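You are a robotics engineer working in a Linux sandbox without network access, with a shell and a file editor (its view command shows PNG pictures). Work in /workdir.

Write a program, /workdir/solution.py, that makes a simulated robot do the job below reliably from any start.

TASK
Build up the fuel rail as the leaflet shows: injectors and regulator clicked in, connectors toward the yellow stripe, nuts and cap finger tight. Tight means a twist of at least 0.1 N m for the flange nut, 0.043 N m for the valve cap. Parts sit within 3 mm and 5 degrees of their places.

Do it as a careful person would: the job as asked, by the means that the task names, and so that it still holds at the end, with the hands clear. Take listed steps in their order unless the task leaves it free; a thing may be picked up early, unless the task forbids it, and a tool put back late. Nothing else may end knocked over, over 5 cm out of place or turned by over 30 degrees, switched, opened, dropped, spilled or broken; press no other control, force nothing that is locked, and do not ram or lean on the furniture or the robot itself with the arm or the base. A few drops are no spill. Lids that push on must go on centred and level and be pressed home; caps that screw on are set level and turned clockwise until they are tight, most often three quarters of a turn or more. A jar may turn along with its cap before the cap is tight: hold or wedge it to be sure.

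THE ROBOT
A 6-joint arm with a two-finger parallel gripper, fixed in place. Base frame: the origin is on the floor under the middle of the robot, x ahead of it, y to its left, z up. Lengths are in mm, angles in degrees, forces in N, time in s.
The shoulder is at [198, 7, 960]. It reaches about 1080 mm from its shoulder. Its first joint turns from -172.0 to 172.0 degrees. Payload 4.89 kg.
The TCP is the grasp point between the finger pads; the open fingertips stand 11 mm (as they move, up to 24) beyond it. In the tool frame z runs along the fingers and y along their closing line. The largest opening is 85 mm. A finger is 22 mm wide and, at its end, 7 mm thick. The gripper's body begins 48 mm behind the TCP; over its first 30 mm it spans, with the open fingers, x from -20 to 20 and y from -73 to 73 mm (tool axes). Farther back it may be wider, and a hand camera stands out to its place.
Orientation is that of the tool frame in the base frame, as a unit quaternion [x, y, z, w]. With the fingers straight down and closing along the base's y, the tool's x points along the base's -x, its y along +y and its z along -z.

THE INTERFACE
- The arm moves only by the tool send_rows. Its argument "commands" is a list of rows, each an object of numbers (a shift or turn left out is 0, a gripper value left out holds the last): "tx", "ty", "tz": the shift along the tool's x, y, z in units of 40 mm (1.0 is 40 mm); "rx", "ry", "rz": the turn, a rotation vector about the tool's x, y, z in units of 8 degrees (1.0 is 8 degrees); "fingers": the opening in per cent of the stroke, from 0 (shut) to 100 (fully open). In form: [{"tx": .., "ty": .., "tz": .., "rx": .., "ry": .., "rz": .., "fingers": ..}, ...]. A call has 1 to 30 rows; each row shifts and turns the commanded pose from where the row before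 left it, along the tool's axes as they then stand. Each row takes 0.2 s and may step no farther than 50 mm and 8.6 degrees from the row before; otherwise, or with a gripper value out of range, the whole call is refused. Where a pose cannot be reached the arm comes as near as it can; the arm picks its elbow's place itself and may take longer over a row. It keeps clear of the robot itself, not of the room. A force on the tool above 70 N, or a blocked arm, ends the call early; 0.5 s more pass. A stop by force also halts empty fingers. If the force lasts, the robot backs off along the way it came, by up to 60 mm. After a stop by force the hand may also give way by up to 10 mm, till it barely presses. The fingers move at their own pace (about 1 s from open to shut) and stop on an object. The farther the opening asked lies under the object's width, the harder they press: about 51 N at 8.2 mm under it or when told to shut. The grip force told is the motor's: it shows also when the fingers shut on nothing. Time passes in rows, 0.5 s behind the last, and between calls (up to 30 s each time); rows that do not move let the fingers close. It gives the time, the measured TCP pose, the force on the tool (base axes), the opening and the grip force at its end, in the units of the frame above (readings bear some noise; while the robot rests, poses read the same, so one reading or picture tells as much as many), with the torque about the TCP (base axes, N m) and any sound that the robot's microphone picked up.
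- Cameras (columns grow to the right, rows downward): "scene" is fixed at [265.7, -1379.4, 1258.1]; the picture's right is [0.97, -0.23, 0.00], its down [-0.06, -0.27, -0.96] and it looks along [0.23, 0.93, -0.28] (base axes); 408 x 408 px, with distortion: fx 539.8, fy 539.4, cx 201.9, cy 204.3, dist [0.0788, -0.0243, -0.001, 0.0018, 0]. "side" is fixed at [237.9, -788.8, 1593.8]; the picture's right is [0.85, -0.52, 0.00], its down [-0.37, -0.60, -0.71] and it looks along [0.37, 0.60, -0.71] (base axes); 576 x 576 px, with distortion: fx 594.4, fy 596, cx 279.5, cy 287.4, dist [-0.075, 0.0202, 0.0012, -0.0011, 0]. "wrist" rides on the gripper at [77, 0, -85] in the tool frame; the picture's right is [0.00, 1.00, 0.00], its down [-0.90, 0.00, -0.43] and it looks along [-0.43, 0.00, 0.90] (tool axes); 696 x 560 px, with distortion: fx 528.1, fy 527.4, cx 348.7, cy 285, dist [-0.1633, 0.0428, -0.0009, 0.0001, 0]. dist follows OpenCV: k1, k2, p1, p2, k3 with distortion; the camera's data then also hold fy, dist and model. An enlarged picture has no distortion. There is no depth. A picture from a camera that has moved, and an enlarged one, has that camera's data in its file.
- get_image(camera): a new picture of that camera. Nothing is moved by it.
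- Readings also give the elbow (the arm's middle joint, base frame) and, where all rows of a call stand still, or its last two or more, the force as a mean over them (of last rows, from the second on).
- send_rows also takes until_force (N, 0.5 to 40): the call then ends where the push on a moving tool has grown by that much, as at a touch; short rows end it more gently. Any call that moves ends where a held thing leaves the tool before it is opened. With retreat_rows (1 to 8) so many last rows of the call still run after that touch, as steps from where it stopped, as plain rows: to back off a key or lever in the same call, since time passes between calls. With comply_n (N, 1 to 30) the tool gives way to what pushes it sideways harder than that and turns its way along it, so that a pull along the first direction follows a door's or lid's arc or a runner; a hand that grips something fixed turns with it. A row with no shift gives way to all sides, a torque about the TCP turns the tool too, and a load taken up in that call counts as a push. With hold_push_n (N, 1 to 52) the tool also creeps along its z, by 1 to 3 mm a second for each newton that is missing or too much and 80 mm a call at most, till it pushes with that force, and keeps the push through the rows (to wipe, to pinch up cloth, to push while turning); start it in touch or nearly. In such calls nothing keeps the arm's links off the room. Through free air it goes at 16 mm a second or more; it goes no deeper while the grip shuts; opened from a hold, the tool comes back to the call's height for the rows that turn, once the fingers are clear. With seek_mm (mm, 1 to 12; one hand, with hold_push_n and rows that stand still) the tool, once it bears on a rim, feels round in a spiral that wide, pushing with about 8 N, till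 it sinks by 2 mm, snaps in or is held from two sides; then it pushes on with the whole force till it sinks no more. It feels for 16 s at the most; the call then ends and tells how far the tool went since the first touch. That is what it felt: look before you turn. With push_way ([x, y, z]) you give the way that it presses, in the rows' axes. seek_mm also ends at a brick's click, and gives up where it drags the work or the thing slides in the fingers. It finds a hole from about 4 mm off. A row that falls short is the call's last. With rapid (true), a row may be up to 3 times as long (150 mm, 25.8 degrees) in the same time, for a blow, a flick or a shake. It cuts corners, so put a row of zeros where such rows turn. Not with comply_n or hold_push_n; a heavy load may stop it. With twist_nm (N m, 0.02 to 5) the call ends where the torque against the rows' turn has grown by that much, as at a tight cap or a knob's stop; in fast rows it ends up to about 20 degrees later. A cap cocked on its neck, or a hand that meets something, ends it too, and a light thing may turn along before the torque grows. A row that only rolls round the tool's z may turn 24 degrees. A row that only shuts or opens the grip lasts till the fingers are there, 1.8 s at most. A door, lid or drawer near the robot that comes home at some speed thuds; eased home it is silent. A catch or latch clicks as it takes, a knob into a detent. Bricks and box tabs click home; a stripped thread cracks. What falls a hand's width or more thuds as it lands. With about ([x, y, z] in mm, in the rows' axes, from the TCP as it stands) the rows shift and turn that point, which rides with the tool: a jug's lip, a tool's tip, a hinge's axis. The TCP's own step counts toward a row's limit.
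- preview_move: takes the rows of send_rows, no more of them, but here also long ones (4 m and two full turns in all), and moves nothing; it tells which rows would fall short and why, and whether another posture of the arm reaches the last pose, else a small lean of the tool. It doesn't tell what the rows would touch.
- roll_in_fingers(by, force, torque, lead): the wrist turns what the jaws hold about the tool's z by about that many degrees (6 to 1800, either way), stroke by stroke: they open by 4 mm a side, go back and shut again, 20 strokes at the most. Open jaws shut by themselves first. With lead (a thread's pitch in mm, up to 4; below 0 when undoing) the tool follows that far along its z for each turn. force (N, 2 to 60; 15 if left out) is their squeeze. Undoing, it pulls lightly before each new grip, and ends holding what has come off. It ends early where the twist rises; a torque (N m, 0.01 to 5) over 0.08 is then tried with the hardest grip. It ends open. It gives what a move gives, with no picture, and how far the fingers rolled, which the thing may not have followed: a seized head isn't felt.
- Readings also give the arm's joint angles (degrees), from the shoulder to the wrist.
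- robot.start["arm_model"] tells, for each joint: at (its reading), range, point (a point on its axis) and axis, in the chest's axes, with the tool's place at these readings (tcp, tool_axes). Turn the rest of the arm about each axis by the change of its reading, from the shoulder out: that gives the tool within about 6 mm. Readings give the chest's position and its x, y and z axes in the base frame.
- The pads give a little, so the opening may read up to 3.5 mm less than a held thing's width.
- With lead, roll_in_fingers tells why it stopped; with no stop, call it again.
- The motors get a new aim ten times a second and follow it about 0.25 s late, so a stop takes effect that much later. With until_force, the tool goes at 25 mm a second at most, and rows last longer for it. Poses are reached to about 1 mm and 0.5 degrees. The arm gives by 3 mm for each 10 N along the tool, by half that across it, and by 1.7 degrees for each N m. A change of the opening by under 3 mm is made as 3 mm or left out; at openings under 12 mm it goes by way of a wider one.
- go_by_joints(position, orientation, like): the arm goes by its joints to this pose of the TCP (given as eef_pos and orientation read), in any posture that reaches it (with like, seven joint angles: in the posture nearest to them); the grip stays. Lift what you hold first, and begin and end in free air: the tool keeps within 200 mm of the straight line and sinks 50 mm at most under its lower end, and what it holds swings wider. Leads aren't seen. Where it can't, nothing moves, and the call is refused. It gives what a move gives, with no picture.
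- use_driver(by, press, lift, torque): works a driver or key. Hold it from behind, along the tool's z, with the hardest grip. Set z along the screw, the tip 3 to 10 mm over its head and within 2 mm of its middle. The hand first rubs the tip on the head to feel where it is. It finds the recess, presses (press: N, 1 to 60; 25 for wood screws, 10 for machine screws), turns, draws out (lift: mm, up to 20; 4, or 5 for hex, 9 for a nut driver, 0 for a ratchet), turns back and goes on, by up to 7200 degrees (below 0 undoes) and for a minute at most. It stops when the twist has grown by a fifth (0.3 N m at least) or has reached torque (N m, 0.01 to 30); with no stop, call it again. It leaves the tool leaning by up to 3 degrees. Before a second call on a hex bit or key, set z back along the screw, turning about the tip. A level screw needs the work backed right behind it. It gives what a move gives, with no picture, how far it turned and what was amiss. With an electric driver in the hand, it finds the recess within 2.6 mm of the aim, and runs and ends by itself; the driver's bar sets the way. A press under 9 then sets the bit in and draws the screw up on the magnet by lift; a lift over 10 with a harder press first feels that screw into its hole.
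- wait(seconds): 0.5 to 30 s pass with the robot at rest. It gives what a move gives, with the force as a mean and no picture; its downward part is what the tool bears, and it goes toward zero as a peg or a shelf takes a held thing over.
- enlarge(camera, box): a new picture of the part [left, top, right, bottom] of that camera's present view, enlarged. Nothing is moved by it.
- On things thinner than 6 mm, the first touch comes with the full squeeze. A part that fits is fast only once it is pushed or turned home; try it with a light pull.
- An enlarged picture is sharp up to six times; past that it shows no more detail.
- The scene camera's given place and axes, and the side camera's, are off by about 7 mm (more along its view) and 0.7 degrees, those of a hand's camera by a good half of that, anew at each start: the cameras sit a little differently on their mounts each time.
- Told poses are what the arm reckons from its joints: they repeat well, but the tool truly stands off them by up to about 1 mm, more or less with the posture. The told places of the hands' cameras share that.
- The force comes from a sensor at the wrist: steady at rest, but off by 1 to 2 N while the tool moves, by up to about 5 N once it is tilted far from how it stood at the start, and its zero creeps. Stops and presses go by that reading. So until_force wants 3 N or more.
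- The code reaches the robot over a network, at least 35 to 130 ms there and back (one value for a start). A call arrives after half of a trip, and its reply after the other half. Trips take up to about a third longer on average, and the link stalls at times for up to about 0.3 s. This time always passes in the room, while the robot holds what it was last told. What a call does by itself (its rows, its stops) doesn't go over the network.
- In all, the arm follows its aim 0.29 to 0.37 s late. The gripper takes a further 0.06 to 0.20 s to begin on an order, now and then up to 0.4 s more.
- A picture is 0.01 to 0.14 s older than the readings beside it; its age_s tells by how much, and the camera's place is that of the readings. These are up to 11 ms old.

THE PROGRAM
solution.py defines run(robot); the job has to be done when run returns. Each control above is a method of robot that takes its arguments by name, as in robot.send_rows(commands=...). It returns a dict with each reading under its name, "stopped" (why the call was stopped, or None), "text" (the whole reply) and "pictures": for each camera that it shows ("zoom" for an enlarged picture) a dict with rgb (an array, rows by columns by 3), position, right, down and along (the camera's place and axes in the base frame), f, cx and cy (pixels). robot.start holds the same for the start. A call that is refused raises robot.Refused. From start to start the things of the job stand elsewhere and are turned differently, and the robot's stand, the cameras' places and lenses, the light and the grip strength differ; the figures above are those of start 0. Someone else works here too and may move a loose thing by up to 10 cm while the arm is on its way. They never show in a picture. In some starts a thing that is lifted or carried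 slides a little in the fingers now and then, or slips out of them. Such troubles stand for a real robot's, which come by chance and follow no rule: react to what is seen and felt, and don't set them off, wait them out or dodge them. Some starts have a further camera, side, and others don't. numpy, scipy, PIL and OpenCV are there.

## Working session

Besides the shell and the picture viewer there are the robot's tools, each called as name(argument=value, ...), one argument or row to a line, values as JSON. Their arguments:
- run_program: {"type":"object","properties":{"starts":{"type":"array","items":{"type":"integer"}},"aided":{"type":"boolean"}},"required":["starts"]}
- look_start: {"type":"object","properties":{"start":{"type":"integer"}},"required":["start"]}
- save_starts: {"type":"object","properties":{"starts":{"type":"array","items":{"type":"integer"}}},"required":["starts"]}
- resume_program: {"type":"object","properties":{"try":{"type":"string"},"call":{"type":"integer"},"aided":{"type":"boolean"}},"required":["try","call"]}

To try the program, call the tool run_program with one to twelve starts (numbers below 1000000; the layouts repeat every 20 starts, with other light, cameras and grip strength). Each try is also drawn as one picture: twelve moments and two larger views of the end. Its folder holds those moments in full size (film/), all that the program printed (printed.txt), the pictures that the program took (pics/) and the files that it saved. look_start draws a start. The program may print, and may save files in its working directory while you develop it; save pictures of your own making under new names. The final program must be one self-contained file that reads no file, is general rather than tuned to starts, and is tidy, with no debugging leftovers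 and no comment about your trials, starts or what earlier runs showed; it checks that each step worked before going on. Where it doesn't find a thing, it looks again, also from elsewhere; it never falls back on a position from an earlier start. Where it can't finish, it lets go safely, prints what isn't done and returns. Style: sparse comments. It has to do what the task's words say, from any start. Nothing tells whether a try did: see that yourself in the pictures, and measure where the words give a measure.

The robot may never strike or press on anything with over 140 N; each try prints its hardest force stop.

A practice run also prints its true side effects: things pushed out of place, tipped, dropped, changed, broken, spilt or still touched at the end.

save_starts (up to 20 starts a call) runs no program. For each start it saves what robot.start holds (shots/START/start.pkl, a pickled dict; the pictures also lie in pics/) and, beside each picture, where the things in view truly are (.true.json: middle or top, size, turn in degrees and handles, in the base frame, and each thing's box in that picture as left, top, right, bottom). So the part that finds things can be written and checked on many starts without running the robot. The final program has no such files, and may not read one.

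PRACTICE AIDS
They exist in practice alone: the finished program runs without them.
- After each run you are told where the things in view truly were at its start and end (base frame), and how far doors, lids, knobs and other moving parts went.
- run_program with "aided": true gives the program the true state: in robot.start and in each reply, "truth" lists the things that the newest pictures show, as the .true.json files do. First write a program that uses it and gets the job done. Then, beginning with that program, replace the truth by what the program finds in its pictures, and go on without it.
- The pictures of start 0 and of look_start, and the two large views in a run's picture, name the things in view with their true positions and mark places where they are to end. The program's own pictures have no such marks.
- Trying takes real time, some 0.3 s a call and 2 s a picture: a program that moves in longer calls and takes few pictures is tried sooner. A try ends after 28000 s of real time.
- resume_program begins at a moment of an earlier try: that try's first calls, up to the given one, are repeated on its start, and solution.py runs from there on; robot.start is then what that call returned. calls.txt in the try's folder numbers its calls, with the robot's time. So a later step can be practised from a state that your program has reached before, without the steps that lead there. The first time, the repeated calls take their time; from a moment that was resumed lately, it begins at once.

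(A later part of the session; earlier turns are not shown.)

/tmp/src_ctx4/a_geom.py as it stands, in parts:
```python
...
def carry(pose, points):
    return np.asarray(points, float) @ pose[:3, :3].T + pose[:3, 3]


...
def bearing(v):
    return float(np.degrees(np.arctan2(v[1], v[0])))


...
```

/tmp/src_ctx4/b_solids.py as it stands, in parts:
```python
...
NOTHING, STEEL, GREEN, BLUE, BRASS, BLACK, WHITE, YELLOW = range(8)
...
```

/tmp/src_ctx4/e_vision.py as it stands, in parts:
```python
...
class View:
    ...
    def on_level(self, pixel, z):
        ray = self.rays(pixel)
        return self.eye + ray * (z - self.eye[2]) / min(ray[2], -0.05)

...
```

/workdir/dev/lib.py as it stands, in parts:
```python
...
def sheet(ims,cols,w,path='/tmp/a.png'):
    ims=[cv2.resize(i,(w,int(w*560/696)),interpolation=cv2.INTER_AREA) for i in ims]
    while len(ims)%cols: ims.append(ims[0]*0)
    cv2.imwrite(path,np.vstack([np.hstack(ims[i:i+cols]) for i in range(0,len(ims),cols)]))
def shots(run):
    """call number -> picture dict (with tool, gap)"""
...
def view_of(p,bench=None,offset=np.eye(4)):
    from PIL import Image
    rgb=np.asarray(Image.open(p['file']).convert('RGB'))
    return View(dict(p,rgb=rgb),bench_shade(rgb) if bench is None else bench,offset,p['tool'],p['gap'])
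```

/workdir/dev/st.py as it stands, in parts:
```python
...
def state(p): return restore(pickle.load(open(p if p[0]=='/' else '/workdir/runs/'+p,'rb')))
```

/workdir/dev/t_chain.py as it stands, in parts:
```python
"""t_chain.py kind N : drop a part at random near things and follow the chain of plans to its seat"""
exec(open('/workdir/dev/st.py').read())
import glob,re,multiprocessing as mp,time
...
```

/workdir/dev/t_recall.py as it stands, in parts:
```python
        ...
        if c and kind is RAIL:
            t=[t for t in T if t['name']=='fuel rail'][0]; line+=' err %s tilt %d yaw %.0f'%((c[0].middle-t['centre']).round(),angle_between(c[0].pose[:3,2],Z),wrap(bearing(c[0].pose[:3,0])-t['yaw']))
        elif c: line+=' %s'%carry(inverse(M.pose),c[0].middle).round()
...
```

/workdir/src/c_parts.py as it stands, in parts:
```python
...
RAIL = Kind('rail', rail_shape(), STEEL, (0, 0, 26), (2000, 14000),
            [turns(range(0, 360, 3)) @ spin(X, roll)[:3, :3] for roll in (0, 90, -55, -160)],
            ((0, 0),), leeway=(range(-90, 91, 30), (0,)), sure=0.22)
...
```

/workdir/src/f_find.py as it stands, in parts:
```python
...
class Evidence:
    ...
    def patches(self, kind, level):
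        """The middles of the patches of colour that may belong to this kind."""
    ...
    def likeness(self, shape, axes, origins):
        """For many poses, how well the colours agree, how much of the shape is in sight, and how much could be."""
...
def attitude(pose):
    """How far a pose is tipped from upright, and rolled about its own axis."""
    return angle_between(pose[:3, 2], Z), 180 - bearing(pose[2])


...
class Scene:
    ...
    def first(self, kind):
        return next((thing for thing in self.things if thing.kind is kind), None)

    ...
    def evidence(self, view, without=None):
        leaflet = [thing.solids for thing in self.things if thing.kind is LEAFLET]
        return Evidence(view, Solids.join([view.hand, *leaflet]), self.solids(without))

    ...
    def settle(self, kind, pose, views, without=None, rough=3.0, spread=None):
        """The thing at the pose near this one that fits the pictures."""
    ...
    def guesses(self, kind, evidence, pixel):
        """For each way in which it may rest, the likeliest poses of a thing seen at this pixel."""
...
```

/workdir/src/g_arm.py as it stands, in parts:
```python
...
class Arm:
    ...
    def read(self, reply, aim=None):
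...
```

```bash
cd /workdir && cat src/j_job.py
```

```text
# ---------------------------------------------------------------- handling

# The opening of the fingers for pressing on a part, and the height at which they meet it.
CROWNS = {INJECTOR: (0, 68), REGULATOR: (13, 40)}
# A thread's pitch, the turn that it takes in all, and the torque to which it is tightened.
THREADS = {NUT: (1.25, 2160, 0.2), CAP: (0.8, 1080, 0.08)}
# How far a held part is expected to be off, in shifts and turns along its own axes.
SWAY = {INJECTOR: (3, 3, 3, 4, 4, 6), REGULATOR: (3, 3, 3, 4, 4, 1), RAIL: (3, 0.7, 2, 0.2, 2, 0.7),
        NUT: (2, 2, 1, 1.5, 1.5, 3), CAP: (2, 2, 1, 1.5, 1.5, 1)}
SETBACKS = 8


class Job(Worker):
    """Takes the parts to their seats."""

    def seats(self, thing):
        """The places at which a part can be fitted."""
        kind, manifold, rail = thing.kind, self.scene.first(MANIFOLD), self.scene.first(RAIL)
        if kind is INJECTOR:
            seats = [Seat(manifold, shift([x, 0, BOSS_TOP - INJECTOR_STUB]) @ spin(Z, -90), INJECTOR_STUB, True) for x in BORES]
        elif kind is RAIL:
            seats = [Seat(manifold, shift((POST_TOP - EAR_UNDER) * Z), STUD_TOP - POST_TOP, True)]
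        else:
            host, spots, entry = {
                NUT: (manifold, [(x, y, NUT_SEAT) for x, y in STUDS], STUD_TOP - NUT_SEAT),
                REGULATOR: (rail, [(PORT_X, 0, REGULATOR_SEAT)], PORT_TOP - REGULATOR_SEAT),
                CAP: (rail, [(VALVE_X, 0, CAP_SEAT)], VALVE_TOP - CAP_SEAT)}[kind]
            seats = [Seat(host, shift(spot) @ spin(Z, yaw), entry, True) for spot, yaw in product(spots, range(0, 360, 30))]
        return self.vacant(seats, thing)

    def stands(self, thing):
        """The holes of the white block in which a part can be stood up."""
        block, holes, top, stub = {
            INJECTOR: (LARGE_BLOCK, LARGE_HOLES, LARGE_TOP, INJECTOR_STUB),
            REGULATOR: (SMALL_BLOCK, SMALL_HOLES, SMALL_TOP, REGULATOR_STUB)}.get(thing.kind, (None, (), 0, 0))
        host = self.scene.first(block)
        return self.vacant([Seat(host, shift([x, y, top - stub]) @ spin(Z, yaw), stub)
                            for (x, y), yaw in product(holes, ROUND) if host], thing)

    def vacant(self, seats, thing):
        others = Solids.join([other.solids for other in self.scene.things if other is not thing
                              and other.kind.rests and (other.kind is thing.kind or not other.fitted)])
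        points = thing.kind.shape.points[::5]
        return [seat for seat in seats if others.clearance(carry(seat.pose, points), 0, 1) > 0]

    def clearings(self, thing, lie):
        """Places on the bench at which a part that lies like this has room all round."""
        manifold, others = self.scene.first(MANIFOLD), self.scene.hindrances(thing)
        base, points = self.planner.kinematics.base, thing.kind.shape.points[::7]
        seats = [Seat(manifold, shift([x, y, 0]) @ spin(Z, yaw) @ lie)
                 for x, y, yaw in product(range(-480, 481, 60), (-115, -60, 0, 60, 120), range(0, 360, 30))
                 if 380 < norm((carry(manifold.pose, [x, y, 0]) - base)[:2]) < 720
                 and norm((carry(manifold.pose, [x, y, 0]) - thing.middle)[:2]) > 30]
        edges = [carry(seat.place, points)[:, 1].min() - WORK_FRONT for seat in seats]
        rooms = [others.clearance(carry(seat.pose, points), 0, 70) for seat in seats]
        for least, inland in ((70, 110), (70, 35), (45, 35), (20, 35)):
            yield [seat for seat, room, edge in zip(seats, rooms, edges) if room >= least and edge > inland]

    def goals(self, thing, aside, upright):
        """Sets of seats for a part's next move, the best first, each with the lean that the tool may have there."""
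        kind, roll = thing.kind, attitude(thing.pose)[1]
        if not aside:
            yield self.seats(thing), 1
            if not thing.seat:
                yield self.stands(thing), 62
        rests = [(tilt, rest + kind.period * round((roll - rest) / kind.period) if kind.period else roll) for tilt, rest in kind.rests]
        if kind is INJECTOR:
            rests.append((92, roll))
        for (tilt, roll), drop in product(rests, (0, 5, 10) if kind in THREADS else (0,)):
            if tilt < upright - 10:
                for seats in self.clearings(thing, shift(drop * Z) @ lying(tilt, roll, kind.shape)):
                    yield seats, 62

    def moves(self, thing, aside=False, upright=360):
        """A part's possible moves, the best first; those to the bench leave it more upright than this tilt."""
        for seats, steepest in self.goals(thing, aside, upright):
            for margin in (3, 1) if seats else ():
                yield from self.planner.transfers(self.arm.aim, thing, seats, steepest, margin)

    def plan(self, thing, aside=False):
        """The next move of a part on its way to being fitted, or out of the way; if possible one that leads further."""
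        first = None
        for transfer in islice(self.moves(thing, aside), 0, 60, 5):
            there = Thing(thing.kind, self.scene.grounded(thing.kind, transfer.seat.pose))
            if aside or transfer.seat.entry or any(self.moves(there, upright=attitude(there.pose)[0])):
                return transfer
            first = first or transfer
        return first

    def approach(self, thing, aside):
        """Brings the hand before a part and measures it from there; gives its next move."""
        seen, steady = None, False
        for _ in range(6):
            transfer = self.plan(thing, aside)
            if thing.seen_from > 300 and not (transfer and transfer.seat.entry) and self.face(thing.middle, 230, without=thing):
                self.locate(thing)
                continue
            if not transfer:
                raise Trouble(f'there is no room to take the {thing.kind.name}')
            ready = thing.pose @ transfer.grasp.tool @ shift(-STAND_OFF * Z)
            change = np.inf if seen is None else np.abs(difference(seen, ready)).max()
            self.arm.grip(transfer.opening)
            if change > 8 and not self.reach(ready):
                thing.tried += (transfer.grasp,)
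                continue
            if change < 20 or steady:
                return transfer
            before = thing.middle
            self.locate(thing)
            seen, steady = self.arm.pose, seen is not None and norm(thing.middle - before) < 3
        raise Trouble(f'the hand does not get to the {thing.kind.name}')

    def pick(self, transfer):
        arm, thing, grasp = self.arm, transfer.thing, transfer.grasp
        tool = thing.pose @ grasp.tool
        rise, thing.seat = LIFT + (thing.seat.entry if thing.seat else 0), None
        thing.tried += (grasp,)
        arm.slide(tool @ shift(-50 * Z))
        there = arm.slide(tool, until_force=8) or difference(arm.pose, tool)[2] < 2
        if there:
            arm.grip(0)
        if not there or abs(arm.gap - grasp.width) > 5:
            arm.grip(transfer.opening)
            arm.slide(tool @ shift(-STAND_OFF * Z))
            thing.seen_from = np.inf
            raise Trouble(f'the {thing.kind.name} is not where the fingers sought it')
        self.held, self.hold = thing, inverse(arm.pose) @ thing.pose
        arm.slide(shift(rise * Z) @ arm.aim)
        self.check_hold()

    def measure_hold(self, view):
        """Measures how the part sits in the fingers."""
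        thing, tool = self.held, self.arm.pose
        kind, pose = thing.kind, tool @ self.hold
        found = [self.scene.settle(kind, pose, [view], thing, 3, SWAY[kind])]
        if found[0].quality < 0.5:
            moves = [shift(step * axis) for axis in (X, Z) for step in (-10, -5, 5, 10)]
            moves += [spin(Y, turn) for turn in (-25, -12, 12, 25)]
            pivot = tool @ shift((fingertip(self.arm.gap) - 8) * Z)
            found += [self.scene.settle(kind, pivot @ move @ inverse(pivot) @ pose, [view], thing, 3, SWAY[kind]) for move in moves]
        best = max(found, key=lambda t: t.merit)
        if best.quality < 0.3:
            raise Trouble(f'the {kind.name} has moved in the fingers')
        self.hold = inverse(tool) @ turned_like(kind, best.pose, pose)

    def measure_host(self, host, views):
        found = self.scene.settle(host.kind, host.pose, views, host, 3, (2, 2, 0.7, 0.01, 0.01, 1))
        if found.quality > 0.3:
            host.pose = found.pose

    def offer(self, seat):
        """Holds the part just above its seat; gives the tool's pose at which it is seated."""
        arm, thing, shape = self.arm, self.held, self.held.kind.shape
        for _ in range(3):
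            before = self.hold
            self.go(shift((seat.entry + HOVER) * Z) @ seat.pose @ inverse(self.hold))
            self.check_hold()
            close = self.look(np.vstack([ball(carry(arm.pose @ self.hold, shape.middle), shape.radius + 6),
                                         ball(carry(seat.pose, seat.entry * Z), 12)]))
            self.measure_hold(close)
            thing.pose = arm.pose @ self.hold
            if np.abs(difference(before, self.hold)).max() < 4:
                break
        if seat.entry:
            self.measure_host(seat.host, [close, self.look()])
        goal = seat.pose @ inverse(self.hold)
        deepest = goal if seat.final else shift(4 * Z) @ goal
        if self.planner.room(deepest, hand_shape(round(arm.gap)).points, self.scene.obstacles(thing), forearm=50) < -1.5:
            raise Trouble(f'the {thing.kind.name} sits badly in the fingers')
        arm.slide(shift((seat.entry + 10) * Z) @ goal)
        arm.creep(shift((seat.entry + 3) * Z) @ goal)
        arm.tare = min(arm.force[2], 6)
        self.check_hold()
        return goal

    def insert(self, seat):
        """Brings the part into its seat, feeling for the way in if need be; gives the tool's pose at which it is seated."""
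        arm, kind = self.arm, self.held.kind
        gentle = seat.final and kind in THREADS
        short = THREADS[kind][0] * THREADS[kind][1] / 360 + 1 if gentle else 5 if kind is RAIL or not seat.final else 3
        for _ in range(3):
            goal = self.offer(seat)
            arm.slide(shift(-3 * Z) @ goal, until_force=5 if gentle else 8)
            if gentle or seat.entry and arm.pose[2, 3] > goal[2, 3] + short:
                arm.push(6 if gentle else 12)
            if seat.entry and arm.pose[2, 3] > goal[2, 3] + short:
                arm.push(6 if gentle else 12, seek_mm=3)
            self.check_hold()
            if arm.pose[2, 3] < goal[2, 3] + short + 1 or not seat.entry:
                return goal
            arm.ease()
            arm.slide(shift((seat.entry + HOVER) * Z) @ goal)
        raise Trouble(f'the {kind.name} does not go in')

    def leave(self, seat, release):
        arm, thing = self.arm, self.held
        arm.ease()
        thing.pose, thing.seat, thing.tried = seat.pose, seat if seat.entry else None, ()
        if not seat.entry:
            thing.pose = self.scene.grounded(thing.kind, thing.pose)
        arm.grip(release)
        self.held = None
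        arm.slide(arm.aim @ shift(-STAND_OFF * Z))

    def press(self, thing):
        """Presses on a part's top with the fingertips."""
        arm, (gap, top) = self.arm, CROWNS[thing.kind]
        tool = pointing(-Z, arm.aim[:3, 0], carry(thing.pose, (top + fingertip(gap)) * Z))
        arm.grip(gap)
        self.go(shift(15 * Z) @ tool)
        arm.slide(shift(-4 * Z) @ tool, until_force=8)
        arm.push(52, 14)
        arm.ease()
        arm.slide(shift(30 * Z) @ tool)

    def click_in(self, transfer, before):
        arm, thing = self.arm, transfer.thing
        if arm.clicks == before:
            arm.push(0.55 * arm.squeeze, 10)
        self.leave(transfer.seat, transfer.release)
        self.verify(thing)
        for _ in range(3):
            if arm.clicks == before:
                self.press(thing)
        if arm.clicks == before:
            thing.seat = None
            raise Trouble(f'the {thing.kind.name} does not click in')

    def screw_on(self, transfer, goal):
        arm, thing, seat = self.arm, transfer.thing, transfer.seat
        pitch, whole, torque = THREADS[thing.kind]
        depth = -(goal[2, 3] - seat.pose[2, 3])
        turned, tight = 0, 0

        def centre():
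            left = pitch * max(whole - turned, 0) / 360
            arm.slide(pointing(-Z, arm.pose[:3, 0], seat.pose[:3, 3] + (left + 0.5 - depth) * Z))

        if lean_of(goal) > 2.5 or norm((goal - seat.pose)[:2, 3]) > 2:
            arm.ease()
            arm.grip(transfer.grasp.width + 8)
            depth = -transfer.grasp.tool[2, 3]
            centre()
        while tight < 2 and turned < whole + 1500:
            step = arm.roll(360, pitch, torque)
            turned += step
            if arm.gap < transfer.grasp.width - 4:
                self.leave(seat, transfer.release)
                self.lose(thing, thing.middle, 'has come off')
            tight = (tight if step < 45 else 0) + 1 if 'torque asked' in (arm.stopped or '') else 0
            if step < 1 and not tight:
                break
            centre()
        if tight and turned < 0.6 * whole:
            arm.roll(-turned - 360, pitch, 2 * torque)
            arm.grip(0)
            self.hold = inverse(arm.pose) @ shift((arm.pose[2, 3] + depth - seat.pose[2, 3]) * Z) @ seat.pose
            raise Trouble(f'the {thing.kind.name} binds on its thread')
        self.leave(seat, transfer.release)
        self.verify(thing)
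        if not tight:
            thing.seat = None
            raise Trouble(f'the {thing.kind.name} does not get tight')

    def verify(self, thing):
        """Looks, if need be also from elsewhere, whether a part is in its seat."""
        kind, eyes = thing.kind, []
        for _ in range(3):
            view = self.look_at(thing.middle, kind.shape.radius + 8)
            found = max((self.scene.settle(kind, thing.pose @ spin(Z, roll), [view], thing, 2, (1, 1, 3, 1.5, 1.5, 10))
                         for roll in ((0, 20, 40) if kind is NUT else (0,))), key=lambda t: t.merit)
            distance, turn = apart(kind, thing.pose, found.pose)
            if found.quality > 0.3 and distance < 3 and (turn < 3.8 or kind is NUT):
                return found
            eyes.append(view.eye)
            self.face(thing.middle, 150 + 1.5 * kind.shape.radius, unlike=eyes, without=thing)
        thing.seat, thing.seen_from = None, np.inf
        raise Trouble(f'the {kind.name} is not in its seat')

    def move_on(self, thing, aside=False):
        """Takes a part one step further on its way."""
        transfer = self.approach(thing, aside)
        self.pick(transfer)
        seat, clicks = transfer.seat, self.arm.clicks
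        goal = self.insert(seat)
        if not seat.final:
            self.leave(seat, transfer.release)
        elif thing.kind in THREADS:
            self.screw_on(transfer, goal)
        elif thing.kind is RAIL:
            self.arm.push(20)
            self.leave(seat, transfer.release)
            self.verify(thing)
        else:
            self.click_in(transfer, clicks)
        thing.fitted = seat.final

    def put_down(self):
        """Sets what the hand holds on a free spot of the bench, as it hangs in the fingers."""
        arm, thing = self.arm, self.held
        arm.ease()
        stuck = not arm.slide(shift(LIFT * Z) @ arm.aim, until_force=30) and arm.force[2] < -10
        self.check_hold()
        thing.pose, thing.seen_from = arm.pose @ self.hold, np.inf
        grasp, release = Grasp(inverse(self.hold), arm.gap, 0), arm.gap + 10
        lie = frame(thing.pose[:3, :3]) @ shift(-thing.kind.shape.middle)
        lie = shift((25 - foot(thing.kind, lie)) * Z) @ lie
        hand, obstacles = hand_shape(round(release)).points, self.scene.obstacles(thing)
        tools = (tool for seats in self.clearings(thing, lie)
                 for tool in sorted((seat.pose @ grasp.tool for seat in seats), key=lambda tool: self.planner.travel(arm.aim, tool)))
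        tool = None if stuck else next((tool for tool in tools if self.planner.room(tool, hand, obstacles) > 12), None)
        if tool is not None:
            self.go(tool)
            arm.slide(shift(-45 * Z) @ tool, until_force=5)
            self.check_hold()
        self.leave(Seat(thing, inverse(thing.pose) @ arm.pose @ self.hold), release)

    def advance(self, kind):
        """Moves a part of this kind a step on, or something that is in its way."""
        scene = self.scene
        if self.held:
            self.put_down()
        if self.missed is not None or not scene.loose(kind):
            self.search(WANTED, self.missed)
        things = sorted(scene.loose(kind), key=lambda t: (len(t.tried), not t.seat, norm(t.middle - self.arm.pose[:3, 3])))
        if not things:
            raise Trouble(f'no loose {kind.name} is to be seen')
        choice = None
        for thing in things:
            transfer = self.plan(thing)
            if transfer and (transfer.seat.entry or not choice):
                choice = thing
            if transfer and transfer.seat.entry:
                break
        choice = choice or next((thing for thing in things if thing.seen_from > 300), None)
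        if choice:
            return self.move_on(choice)
        spots = np.vstack([carry(things[0].pose, kind.shape.points), carry(scene.first(MANIFOLD).pose, [(x, 0, 50) for x in BORES])])
        gaps = {t: t.solids.clearance(spots, 0, 100) for t in scene.things if t.kind.rests and not t.fitted and t is not things[0]}
        for other in sorted(gaps, key=gaps.get):
            if gaps[other] < 60 and self.plan(other, aside=True):
                return self.move_on(other, aside=True)
        things[0].seen_from = np.inf
        raise Trouble(f'there is no room to take the {kind.name}')

    def left(self, kind):
        return NEEDED[kind] - sum(thing.kind is kind and thing.fitted for thing in self.scene.things)

    def fit(self, kind):
        """Fits all parts of a kind, and starts over with a part when a step goes wrong."""
        setbacks = 0
        for _ in range(6 * NEEDED[kind] + 3 * SETBACKS):
            left = self.left(kind)
            if not left:
                return
            try:
                self.advance(kind)
            except (Trouble, self.robot.Refused) as trouble:
                print(f'Setback: {trouble}.')
                setbacks += 1
                if setbacks > SETBACKS:
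                    raise
            if self.left(kind) < left:
                setbacks = 0
        raise Trouble(f'the {kind.name} gets no nearer to its seat')

    def stand_back(self):
        if self.held:
            self.put_down()
        self.go(self.planner.raised(self.arm.aim, self.scene.level + 330))
        self.arm.grip(OPEN)


def run(robot):
    job = Job(robot)
    try:
        job.survey()
        for kind in NEEDED:
            job.fit(kind)
    except (Trouble, robot.Refused) as trouble:
        print(f'Stopped: {trouble}.')
    try:
        job.stand_back()
    except (Trouble, robot.Refused) as trouble:
        print(f'Could not stand back: {trouble}.')
    undone = [f'{job.left(kind)} x {kind.name}' for kind in NEEDED if job.left(kind)]
    print('Not fitted: ' + ', '.join(undone) if undone else 'The fuel rail is built up.')
```

```bash
cd /workdir && cat dev/st.py dev/x_all.py dev/ed.py dev/build.sh dev/odd.sh; cat dev/hook.py; cat dev/data.py; ls runs | tail -30
```

```text
exec(open('/workdir/dev/lib.py').read())
STATE=None
exec(open('/workdir/dev/hook.py').read().split("def picture(")[0])
LOG[0]=sys.stdout
def state(p): return restore(pickle.load(open(p if p[0]=='/' else '/workdir/runs/'+p,'rb')))
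_run, _Job = run, Job
def run(robot):
    global Job
    job = begin(robot); Job = lambda r: job
    try: _run(job.robot)
    except Exception: print(traceback.format_exc()); say(traceback.format_exc())
    finally: Job = _Job
    print('robot time', job.robot.last['time_s'], 'calls', job.robot.n)
def sub(f,a,b,n=1):
    f='/workdir/'+f; s=open(f).read(); assert s.count(a)>=1,(f,a); assert n==0 or s.count(a)==1,('many',a); open(f,'w').write(s.replace(a,b))
def between(f,a,b,new):
    f='/workdir/'+f; s=open(f).read(); i=s.index(a); j=s.index(b,i); open(f,'w').write(s[:i]+new+s[j:])
A,B,C,D,E,F,G,H,I,J=['src/'+x+'.py' for x in 'a_geom b_solids c_parts d_kin e_vision f_find g_arm h_plan i_sight j_job'.split()]
#!/bin/bash
# build.sh [dev script [state.pkl]]  -> solution.py
cd /workdir
python3 - "$@" <<'Q'
import sys,glob,base64
parts=[open(f).read().strip('\n') for f in sorted(glob.glob('src/*.py'))]
if len(sys.argv)>1:
    st=base64.b64encode(open(sys.argv[2],'rb').read()) if len(sys.argv)>2 else None
    parts+=[open('dev/hook.py').read().strip('\n'),f'STATE = {st!r}',open(sys.argv[1]).read().strip('\n')]
open('solution.py','w').write('\n\n\n'.join(parts)+'\n')
Q
python3 -c "import ast;ast.parse(open('/workdir/solution.py').read())"
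#!/bin/bash
# odd.sh RUN : only the moves with something unusual
cd /workdir; python3 dev/sum.py "$@" | sed 's/ scan()//g; s/stopped in row \([0-9]*\): the held thing left[^!]*/slip@\1 /; s/heard: thud//; s/Trouble //' | grep -v "^survey" | grep "^==\|!!\|SEEK\|STOP\|noplan\|q0\.[0-3]\|CRASH" | uniq -f1 | cut -c1-${W:-200}
# ---------------------------------------------------------------- DEV
import pickle, time, os, base64, traceback
np.set_printoptions(precision=2, suppress=True, linewidth=200)
LOG = [None]
def say(*a):
    print(*a, file=LOG[0], flush=True)
class Spy:
    def __init__(self, robot, n=0):
        self._r = robot; self.start = robot.start; self.Refused = robot.Refused; self.n = n; self.last = robot.start
        self.log = LOG[0] = open('log.txt', 'w'); self.shots = {}
    def __getattr__(self, name):
        f = getattr(self._r, name)
        def call(**k):
            r = f(**k); self.n += 1
            a = {x: (len(y) if x == 'commands' and 'fingers' not in y[0] else [round(y[0]['fingers'] * OPEN / 100, 1)] if x == 'commands' else np.round(y, 2).tolist() if not isinstance(y, str) else y) for x, y in k.items() if x != 'push_way'}
            if 'eef_pos' in r:
                self.last = r
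                extra = [l for l in r['text'].split('\n') if not l.split(':')[0] in ('time_s', 'eef_pos', 'orientation', 'force', 'wrist_torque', 'finger_gap', 'grasp_force', 'joint angles', 'elbow', 'chest position', 'chest axes') and not l.startswith('joints allow')]
                say(self.n, r['time_s'], name.replace('send_rows', 'rows'), *(f'{x}={y}' for x, y in a.items()), '->', r['eef_pos'], 'F', r['force'], 'gap', r['finger_gap'], r['grasp_force'], 'STOP' if r['stopped'] else '', '|', ' '.join(e for e in extra if not e.startswith('mean f')).replace('the force on the tool changed by as much as was asked; the commanded pose now lies on the row\'s line, as far along as the tool got', 'touch'))
            else:
                for p in r.get('pictures', {}).values():
                    self.shots[self.n] = dict({x: y for x, y in p.items() if x != 'rgb'}, eef_pos=self.last['eef_pos'], orientation=self.last['orientation'], gap=self.last['finger_gap'], truth=r.get('truth'))
                    pickle.dump(self.shots, open('shots.pkl', 'wb'))
            return r
        return call
KINDS = {k.name: k for k in (MANIFOLD, LEAFLET, *WANTED)}
def dump(job):
    T = job.scene.things
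    ix = lambda t: None if t is None or t not in T else T.index(t)
    seat = lambda s: s and (ix(s.host), s.place, s.entry, s.final)
    return dict(n=job.robot.n, level=job.scene.level, fences=[vars(f) for f in job.scene.fences], bench=job.bench, offset=job.offset, held=ix(job.held), hold=job.hold, aim=job.arm.aim,
                things=[dict(vars(t), kind=t.kind.name, seat=seat(t.seat), tried=[vars(g) for g in t.tried]) for t in T], kin=vars(job.planner.kinematics),
                lens={k: v for k, v in vars(job.lens).items() if k not in ('rgb', 'tints', 'hand')},
                more={k: v for k, v in vars(job).items() if isinstance(v, (int, float, str, np.ndarray, dict))})
def checkpoint(job):
    pickle.dump(dump(job), open(f'state_{job.robot.n}.pkl', 'wb')); say('## checkpoint', job.robot.n)
def restore(S, robot=None):
    job = Job.__new__(Job); job.robot = robot; job.scene = sc = Scene(); sc.level = S['level']; sc.fences = [Solids(**f) for f in S['fences']]
    sc.things = [Thing(**dict(t, kind=KINDS[t['kind']], seat=None, tried=tuple(Grasp(**g) for g in t.get('tried', ())))) for t in S['things']]
    for t, d in zip(sc.things, S['things']):
        if d['seat']: t.seat = Seat(sc.things[d['seat'][0]], *d['seat'][1:])
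    job.arm = Arm(robot) if robot else Arm.__new__(Arm); job.arm.aim = S['aim']
    if not robot: job.arm.tare = 0; job.arm.pose = S['aim']; job.arm.gap = OPEN
    job.planner = Planner.__new__(Planner); job.planner.scene = sc; job.planner.kinematics = k = Kinematics.__new__(Kinematics); vars(k).update(S['kin']); k.limits = np.array(k.limits, float); k.limits[2] = 18, 154
    job.planner.stand = slab((-120, 120), (-120, 120), (-1000, 60), shift(k.base))
    job.lens = View.__new__(View); vars(job.lens).update(S['lens']); job.eyes = {s: [] for s in STATIONS}; vars(job).update(S['more'])
    job.missed = S['more'].get('missed'); job.bench, job.offset, job.hold = S['bench'], S['offset'], S['hold']; job.held = None if S['held'] is None else sc.things[S['held']]
    return job
def begin(robot):
    if STATE:
        S = pickle.loads(base64.b64decode(STATE)); return restore(S, Spy(robot, S['n']))
    return Job(Spy(robot))
def tell(job):
    M = job.scene.first(MANIFOLD).pose
    for t in job.scene.things:
        say('  ', t.kind.name, t.middle.round(1), 'm', carry(inverse(M), t.middle).round(1), 'tilt %.1f q %.2f' % (angle_between(t.pose[:3, 2], Z), t.quality), 'fitted' * t.fitted)
def picture(view, items, name):
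    im = np.clip(view.rgb[..., ::-1], 0, 255).astype(np.uint8).copy()
    allso = Solids.join([s.solids.at(p) for s, p in items] + [view.hand])
    for s, p in items:
        scale = view.focal[0] / norm(carry(p, s.middle) - view.eye)
        rows = s.edges(carry(inverse(p), view.eye), 7 / scale); P = carry(p, rows[:, :3])
        vis = allso.cast(view.eye, unit(P - view.eye))[0] > np.linalg.norm(P - view.eye, axis=1) - 0.5 - 2 * rows[:, 6]
        for u in view.project(P[vis]):
            if abs(u).max() < 5000: cv2.circle(im, (int(u[0] * 16), int(u[1] * 16)), 20, (255, 0, 255), -1, cv2.LINE_AA, 4)
    cv2.putText(im, name, (5, 25), 0, 0.9, (0, 0, 255), 2); cv2.imwrite(f'o_{name}.jpg', im)
def wrapped(cls, name):
    def deco(g):
        f = getattr(cls, name); setattr(cls, name, lambda self, *a, **k: g(f, self, *a, **k))
    return deco
LAST = {}
@wrapped(Worker, 'look')
def _(f, self, *a):
    LAST['view'] = f(self, *a); return LAST['view']
_refine = refine
def refine(*a):
    r = _refine(*a); LAST['q'] = max(LAST.get('q', 0), r[1]); return r
@wrapped(Worker, 'locate')
def _(f, self, thing):
    old = thing.pose; LAST['q'] = 0; t0 = time.process_time()
    try: return f(self, thing)
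    finally:
        say('  locate', self.robot.n, thing.kind.name, 'q %.2f' % LAST['q'], 'moved', thing.middle - carry(old, thing.kind.shape.middle), difference(old, thing.pose)[3:], 'foot %.1f' % foot(thing.kind, thing.pose), 'tilt %.1f' % angle_between(thing.pose[:3, 2], Z), '%.1fs' % (time.process_time() - t0))
        picture(LAST['view'], [(thing.kind.shape, thing.pose)], f'{self.robot.n:03d}_loc')
@wrapped(Job, 'verify')
def _(f, self, thing):
    LAST['q'] = 0; r = None
    try: r = f(self, thing); return r
    finally:
        say('  verify', self.robot.n, thing.kind.name, 'q %.2f' % LAST['q'], r and difference(thing.pose, turned_like(thing.kind, r.pose, thing.pose)))
        picture(LAST['view'], [(thing.kind.shape, (r or thing).pose)], f'{self.robot.n:03d}_ver')
@wrapped(Job, 'measure_hold')
def _(f, self, *a):
    old = self.hold; LAST['q'] = 0; m = self.held.kind.shape.middle
    try: return f(self, *a)
    finally: report_hold(self, old, m)
def report_hold(self, old, m):
    r = None; say('  hold', self.robot.n, 'q %.2f' % LAST['q'], 'shift', carry(self.hold, m) - carry(old, m), 'foot', self.hold[:3, 3] - old[:3, 3], 'turn', turn_of(self.hold @ inverse(old)))
    picture(LAST['view'], [(self.held.kind.shape, self.arm.pose @ self.hold)], f'{self.robot.n:03d}_hold'); return r
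@wrapped(Job, 'measure_host')
def _(f, self, host, *a):
    old = host.pose; LAST['q'] = 0; r = f(self, host, *a)
    say('  host', self.robot.n, host.kind.name, 'q %.2f' % LAST['q'], difference(old, host.pose), 'z %.2f' % host.pose[2, 3])
    picture(a[0][0], [(host.kind.shape, host.pose), (self.held.kind.shape, self.arm.pose @ self.hold)], f'{self.robot.n:03d}_host'); return r
@wrapped(Job, 'plan')
def _(f, self, thing, *a, **k):
    t0 = time.process_time(); t = f(self, thing, *a, **k)
    if not t: return say('  plan', thing.kind.name, 'NONE', '%.1fs' % (time.process_time() - t0))
    say('  plan', thing.kind.name, 'w', t.grasp.width, 'at', t.grasp.tool[:3, 3], 'leans %.0f %.0f' % (lean_of(thing.pose @ t.grasp.tool), lean_of(t.seat.pose @ t.grasp.tool)), 'open', t.opening, t.release, t.seat.host.kind.name, t.seat.place[:3, 3], '%.1fs' % (time.process_time() - t0)); return t
@wrapped(Job, 'offer')
def _(f, self, seat):
    goal = f(self, seat); say('  above', self.arm.pose[:3, 3] - goal[:3, 3], 'lean %.1f' % lean_of(goal)); return goal
@wrapped(Job, 'insert')
def _(f, self, seat):
    goal = f(self, seat); say('  left', self.arm.pose[:3, 3] - goal[:3, 3]); return goal
@wrapped(Worker, 'scan')
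def _(f, self):
    old = list(self.scene.things); t0 = time.process_time(); f(self); T = self.scene.things
    say('  scan', self.robot.n, 'new', [(t.kind.name, round(t.quality, 2)) for t in T if t not in old], 'gone', [t.kind.name for t in old if t not in T], '%.1fs' % (time.process_time() - t0))
@wrapped(Worker, "survey")
def _(f, self):
    if not STATE: f(self); tell(self)
@wrapped(Job, 'advance')
def _(f, self, kind):
    checkpoint(self)
    try: return f(self, kind)
    except Exception as e:
        say('#!', type(e).__name__, e); raise
exec(open('/workdir/dev/lib.py').read())
import os,time
RUNS={0:'009_start0',4:'009_start4',**{s:f'010_start{s}' for s in (1,2,3,5,6,7,10,12,13,16,17,19)}}
def truth(s):
    T=[]
    for cam in ('scene','side'):
        f=f'/workdir/shots/{s}/pics/000_{cam}.true.json'
        if os.path.exists(f): T+=json.load(open(f))['things']
    for p in shots(RUNS[s]).values(): T+=p['truth'] or []
    out=[]
    for t in T:
        if not any(o['name']==t['name'] and norm(np.subtract(o['centre'],t['centre']))<3 for o in out): out.append(t)
    return out
def load(s):
    """scene with manifold, full views, zoom pictures, bench, offset"""
    S=shots(RUNS[s]); full=[p for p in S.values() if not p['zoom']]; full=full[-6:] if s!=19 else full[:4]
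    bench=bench_shade(np.asarray(__import__('PIL.Image').Image.open(full[1]['file']).convert('RGB')))
    V=[view_of(p,bench) for p in full]; f=f'/tmp/cal{s}.pkl'
    if not os.path.exists(f):
        m=max((t for v in V[:3] for t in Scene().spot(MANIFOLD,v)),key=lambda t:t.quality); man,off=calibrate(V[:3],m.pose); pickle.dump((man.pose,man.quality,off),open(f,'wb'))
    pose,q,off=pickle.load(open(f,'rb'))
    for v in V: v.camera=v.told@off
    sc=Scene(); sc.things.append(Thing(MANIFOLD,pose,q)); sc.level=pose[2,3]
    return sc,V,[p for p in S.values() if p['zoom']],bench,off
020_start3
020_start4
020_start6
020_start7
020_start8
020_start9
021_start1
021_start10
021_start11
021_start12
021_start13
021_start14
021_start15
021_start16
021_start17
021_start18
021_start3
021_start8
022_start12
022_start17
022_start18
022_start19
022_start20
022_start22
022_start24
022_start25
022_start26
022_start27
022_start29
022_start8
```

```bash
cd /workdir && cat dev/lib.py; grep -n "scan\|rail" runs/022_start25/log.txt | head -40 | cut -c1-220; ls runs/022_start25 | head -80 | tr '\n' ' '
```

```text
import sys,pickle,json
exec(''.join(open('/workdir/src/'+f).read() for f in sorted(__import__('os').listdir('/workdir/src')) if f.endswith('.py')))
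np.set_printoptions(precision=2,suppress=True,linewidth=150)
NONE=Solids.join([])
def overlay(view,items,scale=1,pitch=1.0):
    im=cv2.resize(np.clip(view.rgb[...,::-1],0,255).astype(np.uint8),None,fx=scale,fy=scale,interpolation=cv2.INTER_CUBIC).copy()
    allso=Solids.join([s.solids.at(p) for s,p in items])
    for s,p in items:
        rows=s.edges(carry(inverse(p),view.eye),pitch); P=carry(p,rows[:,:3])
        if not len(P): continue
        vis=allso.cast(view.eye,unit(P-view.eye))[0]>np.linalg.norm(P-view.eye,axis=1)-0.5-2*rows[:,6]
        for u in (view.project(P[vis])+0.5)*scale-0.5:
            if abs(u).max()<5000: cv2.circle(im,(int(u[0]*16),int(u[1]*16)),16,(255,0,255),-1,cv2.LINE_AA,4)
    return im
def sheet(ims,cols,w,path='/tmp/a.png'):
    ims=[cv2.resize(i,(w,int(w*560/696)),interpolation=cv2.INTER_AREA) for i in ims]
    while len(ims)%cols: ims.append(ims[0]*0)
    cv2.imwrite(path,np.vstack([np.hstack(ims[i:i+cols]) for i in range(0,len(ims),cols)]))
def shots(run):
    """call number -> picture dict (with tool, gap)"""
    from PIL import Image; import glob
    S=pickle.load(open(f'/workdir/runs/{run}/shots.pkl','rb'))
    F=[f for f in sorted(glob.glob(f'/workdir/runs/{run}/pics/*.png')) if '/000_' not in f]
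    for (n,p),f in zip(S.items(),F[len(F)-len(S):]):
        p['file']=f
        p['tool']=frame(Rotation.from_quat(p['orientation']).as_matrix(),p['eef_pos']); p['zoom']='dist' not in p
    return S
def view_of(p,bench=None,offset=np.eye(4)):
    from PIL import Image
    rgb=np.asarray(Image.open(p['file']).convert('RGB'))
    return View(dict(p,rgb=rgb),bench_shade(rgb) if bench is None else bench,offset,p['tool'],p['gap'])
6:  scan 14 new [('regulator block', np.float64(1.0)), ('valve cap', np.float64(0.88)), ('flange nut', np.float64(0.85)), ('flange nut', np.float64(0.7))] gone [] 2.4s
8:  scan 19 new [('regulator', np.float64(0.7)), ('injector', np.float64(0.8)), ('injector', np.float64(0.76))] gone [] 8.1s
10:  scan 24 new [('injector block', np.float64(0.99)), ('rail', np.float64(0.34)), ('injector', np.float64(0.82)), ('injector', np.float64(0.75))] gone [] 7.7s
12:  scan 26 new [('rail', np.float64(0.47))] gone [] 1.4s
25:   rail [426.2  32.8 768.5] m [-152.5 -132.1   29.5] tilt 85.7 q 0.47 
236:  plan rail NONE 1.1s
237:  plan rail NONE 1.1s
239:  locate 189 rail q 0.42 moved [1.16 0.81 0.96] [-1.23  0.   -0.26] foot 739.0 tilt 84.4 3.2s
240:  plan rail NONE 1.1s
241:#! Trouble there is no room to take the rail
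243:  plan rail NONE 1.1s
244:#! Trouble there is no room to take the rail
246:  plan rail NONE 1.1s
247:  plan rail NONE 1.1s
249:  locate 191 rail q 0.49 moved [ 0.18  0.64 -1.26] [ 0.15 -0.08  0.6 ] foot 739.0 tilt 84.6 2.6s
250:  plan rail NONE 1.1s
251:#! Trouble there is no room to take the rail
253:  plan rail NONE 1.1s
254:#! Trouble there is no room to take the rail
256:  plan rail NONE 1.1s
257:  plan rail NONE 1.1s
259:  locate 193 rail q 0.40 moved [0.19 0.38 0.12] [-0.33 -0.    0.  ] foot 739.0 tilt 84.3 2.1s
260:  plan rail NONE 1.0s
261:#! Trouble there is no room to take the rail
263:  plan rail NONE 1.0s
264:#! Trouble there is no room to take the rail
266:  plan rail NONE 1.0s
267:  plan rail NONE 1.1s
269:  locate 195 rail q 0.48 moved [ 0.28  0.53 -0.14] [-0.23 -0.01  0.11] foot 739.0 tilt 84.0 2.7s
270:  plan rail NONE 1.1s
271:#! Trouble there is no room to take the rail
273:  plan rail NONE 1.1s
274:#! Trouble there is no room to take the rail
276:  plan rail NONE 1.1s
277:  plan rail NONE 1.1s
279:  locate 197 rail q 0.39 moved [ 0.04  0.   -0.19] [0.02 0.01 0.09] foot 739.0 tilt 84.0 2.5s
280:  plan rail NONE 1.1s
281:#! Trouble there is no room to take the rail
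calls.txt film film.png log.txt o_029_loc.jpg o_036_hold.jpg o_037_host.jpg o_046_loc.jpg o_052_hold.jpg o_053_host.jpg o_063_ver.jpg o_065_loc.jpg o_072_hold.jpg o_073_host.jpg o_081_loc.jpg o_087_hold.jpg o_088_host.jpg o_098_ver.jpg o_109_loc.jpg o_115_hold.jpg o_116_host.jpg o_125_loc.jpg o_131_hold.jpg o_132_host.jpg o_143_ver.jpg o_154_loc.jpg o_160_hold.jpg o_161_host.jpg o_170_loc.jpg o_176_hold.jpg o_177_host.jpg o_187_ver.jpg o_189_loc.jpg o_191_loc.jpg o_193_loc.jpg o_195_loc.jpg o_197_loc.jpg pics printed.txt shots.pkl solution.py state_106.pkl state_122.pkl state_151.pkl state_167.pkl state_187.pkl state_189.pkl state_191.pkl state_193.pkl state_195.pkl state_26.pkl state_43.pkl state_63.pkl state_79.pkl 
```

```bash
cd /workdir && cat > /tmp/r1.py <<'Q'
exec(open('/workdir/dev/st.py').read())
job=state('022_start25/state_187.pkl'); sc=job.scene
S=shots('022_start25'); rail=sc.first(RAIL)
ims=[]
for n in (26,189):
    v=view_of(S[n],job.bench,job.offset)
    ev=sc.evidence(v,rail)
    for pixel in ev.patches(RAIL,sc.level+15):
        print(n,'pixel',pixel, v.on_level(pixel,sc.level+15))
        for pose in sc.guesses(RAIL,ev,pixel):
            lk=np.ravel(ev.likeness(RAIL.shape,pose[None,:3,:3],pose[None,:3,3]))
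            t=sc.settle(RAIL,pose,[v],rail,6)
            lk2=np.ravel(ev.likeness(RAIL.shape,t.pose[None,:3,:3],t.pose[None,:3,3]))
            print('  guess',carry(pose,RAIL.shape.middle),'yaw %.0f'%bearing(pose[:3,0]),'tilt %.0f'%attitude(pose)[0],lk,'->',t.middle,'tilt %.0f'%attitude(t.pose)[0],'q %.2f n %.0f merit %.1f'%(t.quality,t.edges,t.merit),lk2)
    ims.append(np.clip(v.rgb[...,::-1],0,255).astype(np.uint8))
    m=ev.maps[:,1:-1,1:-1]
    ims.append(np.clip(np.dstack([m[STEEL],m[BLACK],m[BRASS]])*255+102,0,255).astype(np.uint8))
sheet(ims,2,696)
Q
python3 /tmp/r1.py
```

```text
26 pixel [304.57 133.1 ] [269.03 -58.24 754.  ]
  guess [362.39  -7.93 761.9 ] yaw -143 tilt 0 [2929.42 9454.53 9454.53] -> [361.01  -7.9  762.05] tilt 1 q 0.05 n 186 merit 0.1 [2785.54 9404.37 9404.37]
  guess [168.16 -67.93 761.9 ] yaw 1 tilt 0 [2537.61 5367.73 9084.98] -> [168.04 -68.27 761.98] tilt 1 q 0.08 n 82 merit 0.1 [2543.77 5393.76 9116.8 ]
  guess [308.08 -58.58 764.9 ] yaw -177 tilt 90 [1678.17 7511.76 7511.76] -> [308.08 -57.68 764.84] tilt 90 q 0.08 n 186 merit 0.3 [1639.53 7450.64 7450.64]
  guess [155.09 -69.56 764.9 ] yaw 4 tilt 90 [1847.6  3887.47 7016.51] -> [155.34 -69.21 764.79] tilt 89 q 0.09 n 65 merit 0.1 [1766.89 3817.1  6927.  ]
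  guess [360.86  -5.23 756.32] yaw -147 tilt 55 [ 2735.81 10631.89 10631.89] -> [360.98  -4.41 756.25] tilt 55 q 0.06 n 212 merit 0.1 [ 2662.55 10667.88 10667.88]
  guess [193.37 -62.67 756.32] yaw 5 tilt 55 [ 2261.72  6579.59 10016.48] -> [193.4  -62.16 756.24] tilt 56 q 0.08 n 104 merit 0.2 [2225.02 6545.26 9946.96]
  guess [294.53 -69.37 760.49] yaw 6 tilt 160 [3184.71 9810.93 9916.69] -> [295.53 -69.79 761.23] tilt 162 q 0.10 n 156 merit 0.3 [3105.78 9709.32 9809.38]
  guess [335.44 -44.38 760.49] yaw -176 tilt 160 [3222.92 9511.53 9511.53] -> [335.64 -44.37 760.64] tilt 160 q 0.06 n 160 merit 0.1 [3077.8  9537.04 9537.04]
26 pixel [436.24  95.05] [235.33  52.95 754.  ]
  guess [255.49  38.84 761.9 ] yaw -76 tilt 0 [ 1058.04 10035.8  10035.8 ] -> [255.82  38.36 761.73] tilt 1 q 0.04 n 190 merit 0.1 [  987.53 10059.29 10059.29]
  guess [247.65 -29.1  761.9 ] yaw 105 tilt 0 [  726.94 10182.94 10182.94] -> [247.86 -29.39 761.88] tilt 0 q 0.05 n 191 merit 0.1 [  671.2  10186.58 10186.58]
  guess [152.07  -2.74 764.9 ] yaw 36 tilt 90 [ 662.   4637.41 8899.29] -> [152.02  -2.49 764.9 ] tilt 90 q 0.07 n 92 merit 0.1 [ 637.25 4645.87 8929.48]
  guess [246.39  37.65 764.9 ] yaw -76 tilt 90 [ 745.77 8617.52 8617.52] -> [247.21  38.33 764.64] tilt 89 q 0.04 n 174 merit 0.1 [ 653.31 8558.12 8558.12]
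  guess [247.63  35.75 756.32] yaw -87 tilt 55 [  865.35 10784.67 10784.67] -> [247.59  35.55 756.51] tilt 55 q 0.03 n 190 merit 0.0 [  830.44 10786.86 10786.86]
  guess [137.73  28.06 756.32] yaw 12 tilt 55 [ 590.95 4863.7  8896.94] -> [137.63  28.26 756.29] tilt 54 q 0.08 n 84 merit 0.1 [ 573.01 4899.85 8970.94]
  guess [160.09  26.52 760.49] yaw -153 tilt 160 [  761.04  4691.9  10044.87] -> [160.31  26.27 760.21] tilt 160 q 0.06 n 74 merit 0.1 [  726.38  4685.13 10102.42]
  guess [241.4   -0.44 760.49] yaw -74 tilt 160 [  818.45 10633.67 10633.67] -> [241.93  -0.24 760.16] tilt 162 q 0.05 n 148 merit 0.1 [  804.56 10570.7  10570.7 ]
26 pixel [390.39 313.08] [419.5  12.5 754. ]
  guess [391.95 -17.36 761.9 ] yaw 67 tilt 0 [2030.96 9065.86 9065.86] -> [390.56 -16.67 761.94] tilt 2 q 0.14 n 180 merit 0.8 [1687.64 9109.1  9109.1 ]
  guess [437.62  29.36 761.9 ] yaw -114 tilt 0 [4435.37 7697.93 9028.96] -> [436.38  27.59 761.75] tilt 2 q 0.50 n 146 merit 8.3 [4135.95 7700.46 9036.33]
  guess [431.26  32.91 764.9 ] yaw 62 tilt 90 [2450.85 6268.59 7323.92] -> [431.82  32.38 764.94] tilt 91 q 0.11 n 143 merit 0.4 [2241.89 6284.19 7344.49]
  guess [435.09  56.05 764.9 ] yaw -114 tilt 90 [2565.34 5661.94 7307.44] -> [435.18  56.27 765.03] tilt 94 q 0.36 n 138 merit 4.1 [2577.94 5930.81 7650.27]
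  guess [346.02 -25.56 756.32] yaw -154 tilt 55 [ 2083.35 10504.33 10504.33] -> [345.   -25.67 755.85] tilt 54 q 0.06 n 211 merit 0.1 [ 1864.93 10491.55 10491.55]
  guess [432.16  56.77 756.32] yaw 61 tilt 55 [ 1873.12  7801.4  10198.8 ] -> [432.32  56.41 756.1 ] tilt 58 q 0.09 n 174 merit 0.3 [1907.19 7670.43 9989.26]
  guess [416.86  39.47 760.49] yaw -113 tilt 160 [3204.06 9226.69 9818.22] -> [416.23  39.43 760.56] tilt 161 q 0.10 n 156 merit 0.3 [3195.59 9200.11 9787.15]
  guess [427.56   8.65 760.49] yaw 66 tilt 160 [4042.12 9383.6  9763.98] -> [428.08   8.76 760.46] tilt 163 q 0.14 n 164 merit 0.7 [3983.26 9257.73 9630.69]
189 pixel [426.15 239.39] [447.67  74.2  754.  ]
  guess [498.71 156.81 761.9 ] yaw -115 tilt 0 [2630.28 5832.27 8273.66] -> [498.34 157.07 761.64] tilt 6 q 0.32 n 134 merit 3.2 [2495.15 5792.24 8473.14]
  guess [398.77  -3.6  761.9 ] yaw 65 tilt 0 [1608.27 5621.96 8729.55] -> [396.31  -2.01 761.61] tilt 2 q 0.20 n 179 merit 1.6 [1478.91 5701.17 8749.62]
  guess [468.51 121.96 764.9 ] yaw 63 tilt 90 [1482.39 5960.96 6834.99] -> [466.37 123.06 767.1 ] tilt 86 q 0.29 n 241 merit 3.8 [1074.29 6177.63 6958.6 ]
  guess [407.65  -1.39 764.9 ] yaw -115 tilt 90 [1493.25 4258.26 7082.85] -> [408.76  -2.77 766.14] tilt 94 q 0.31 n 168 merit 3.5 [1400.65 4313.76 7218.28]
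  guess [432.64  28.46 756.32] yaw -114 tilt 55 [1734.85 6104.   9584.78] -> [434.53  28.04 755.79] tilt 57 q 0.11 n 236 merit 0.6 [1500.87 6053.29 9439.27]
  guess [391.81 -15.53 756.32] yaw 64 tilt 55 [1219.62 6197.44 9437.05] -> [391.26 -16.19 756.82] tilt 54 q 0.14 n 222 merit 0.9 [ 940.95 6150.96 9476.71]
  guess [412.88 -21.55 760.49] yaw 64 tilt 160 [2360.91 6046.54 9282.78] -> [416.01 -23.34 760.19] tilt 161 q 0.28 n 148 merit 2.6 [2225.44 5700.91 9264.3 ]
  guess [449.66 111.39 760.49] yaw -113 tilt 160 [2114.98 8403.06 9234.54] -> [451.22 110.76 760.76] tilt 159 q 0.12 n 230 merit 0.7 [2048.48 8406.42 9303.61]
189 pixel [128.45 256.83] [319.52 -10.69 754.  ]
  guess [336.22 -77.63 761.9 ] yaw 106 tilt 0 [1396.95 5919.3  9778.06] -> [336.26 -77.1  761.84] tilt 1 q 0.07 n 138 merit 0.1 [1283.52 5931.24 9812.42]
  guess [241.15 -59.94 761.9 ] yaw 30 tilt 0 [ 953.98 4581.58 8003.4 ] -> [241.17 -59.93 761.92] tilt 1 q 0.06 n 90 merit 0.1 [ 942.95 4589.41 8024.34]
  guess [362.95 -69.56 764.9 ] yaw 117 tilt 90 [ 967.13 4897.05 9026.93] -> [362.99 -69.63 764.66] tilt 89 q 0.10 n 153 merit 0.3 [ 884.35 4826.87 9126.89]
  guess [287.13 115.88 764.9 ] yaw -77 tilt 90 [ 902.86 4852.71 8583.82] -> [287.44 115.56 764.7 ] tilt 90 q 0.06 n 122 merit 0.1 [ 875.26 4941.17 8641.96]
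  guess [211.79  20.41 756.32] yaw -10 tilt 55 [1022.57 4877.3  8956.51] -> [211.92  20.65 756.31] tilt 55 q 0.07 n 98 merit 0.1 [1031.32 4873.94 8956.71]
  guess [312.7  104.2  756.32] yaw -78 tilt 55 [ 922.45 6067.7  9862.5 ] -> [311.7  103.59 756.69] tilt 56 q 0.06 n 143 merit 0.1 [ 840.61 6072.66 9874.52]
  guess [210.72 -22.45 760.49] yaw 3 tilt 160 [1466.11 4266.76 8714.02] -> [211.06 -22.7  760.43] tilt 159 q 0.06 n 68 merit 0.1 [1434.11 4292.78 8803.62]
  guess [ 284.12 -101.68  760.49] yaw 60 tilt 160 [1001.92 4244.38 7938.02] -> [ 283.74 -101.79  760.48] tilt 160 q 0.06 n 88 merit 0.1 [ 916.69 4249.18 7962.31]
```

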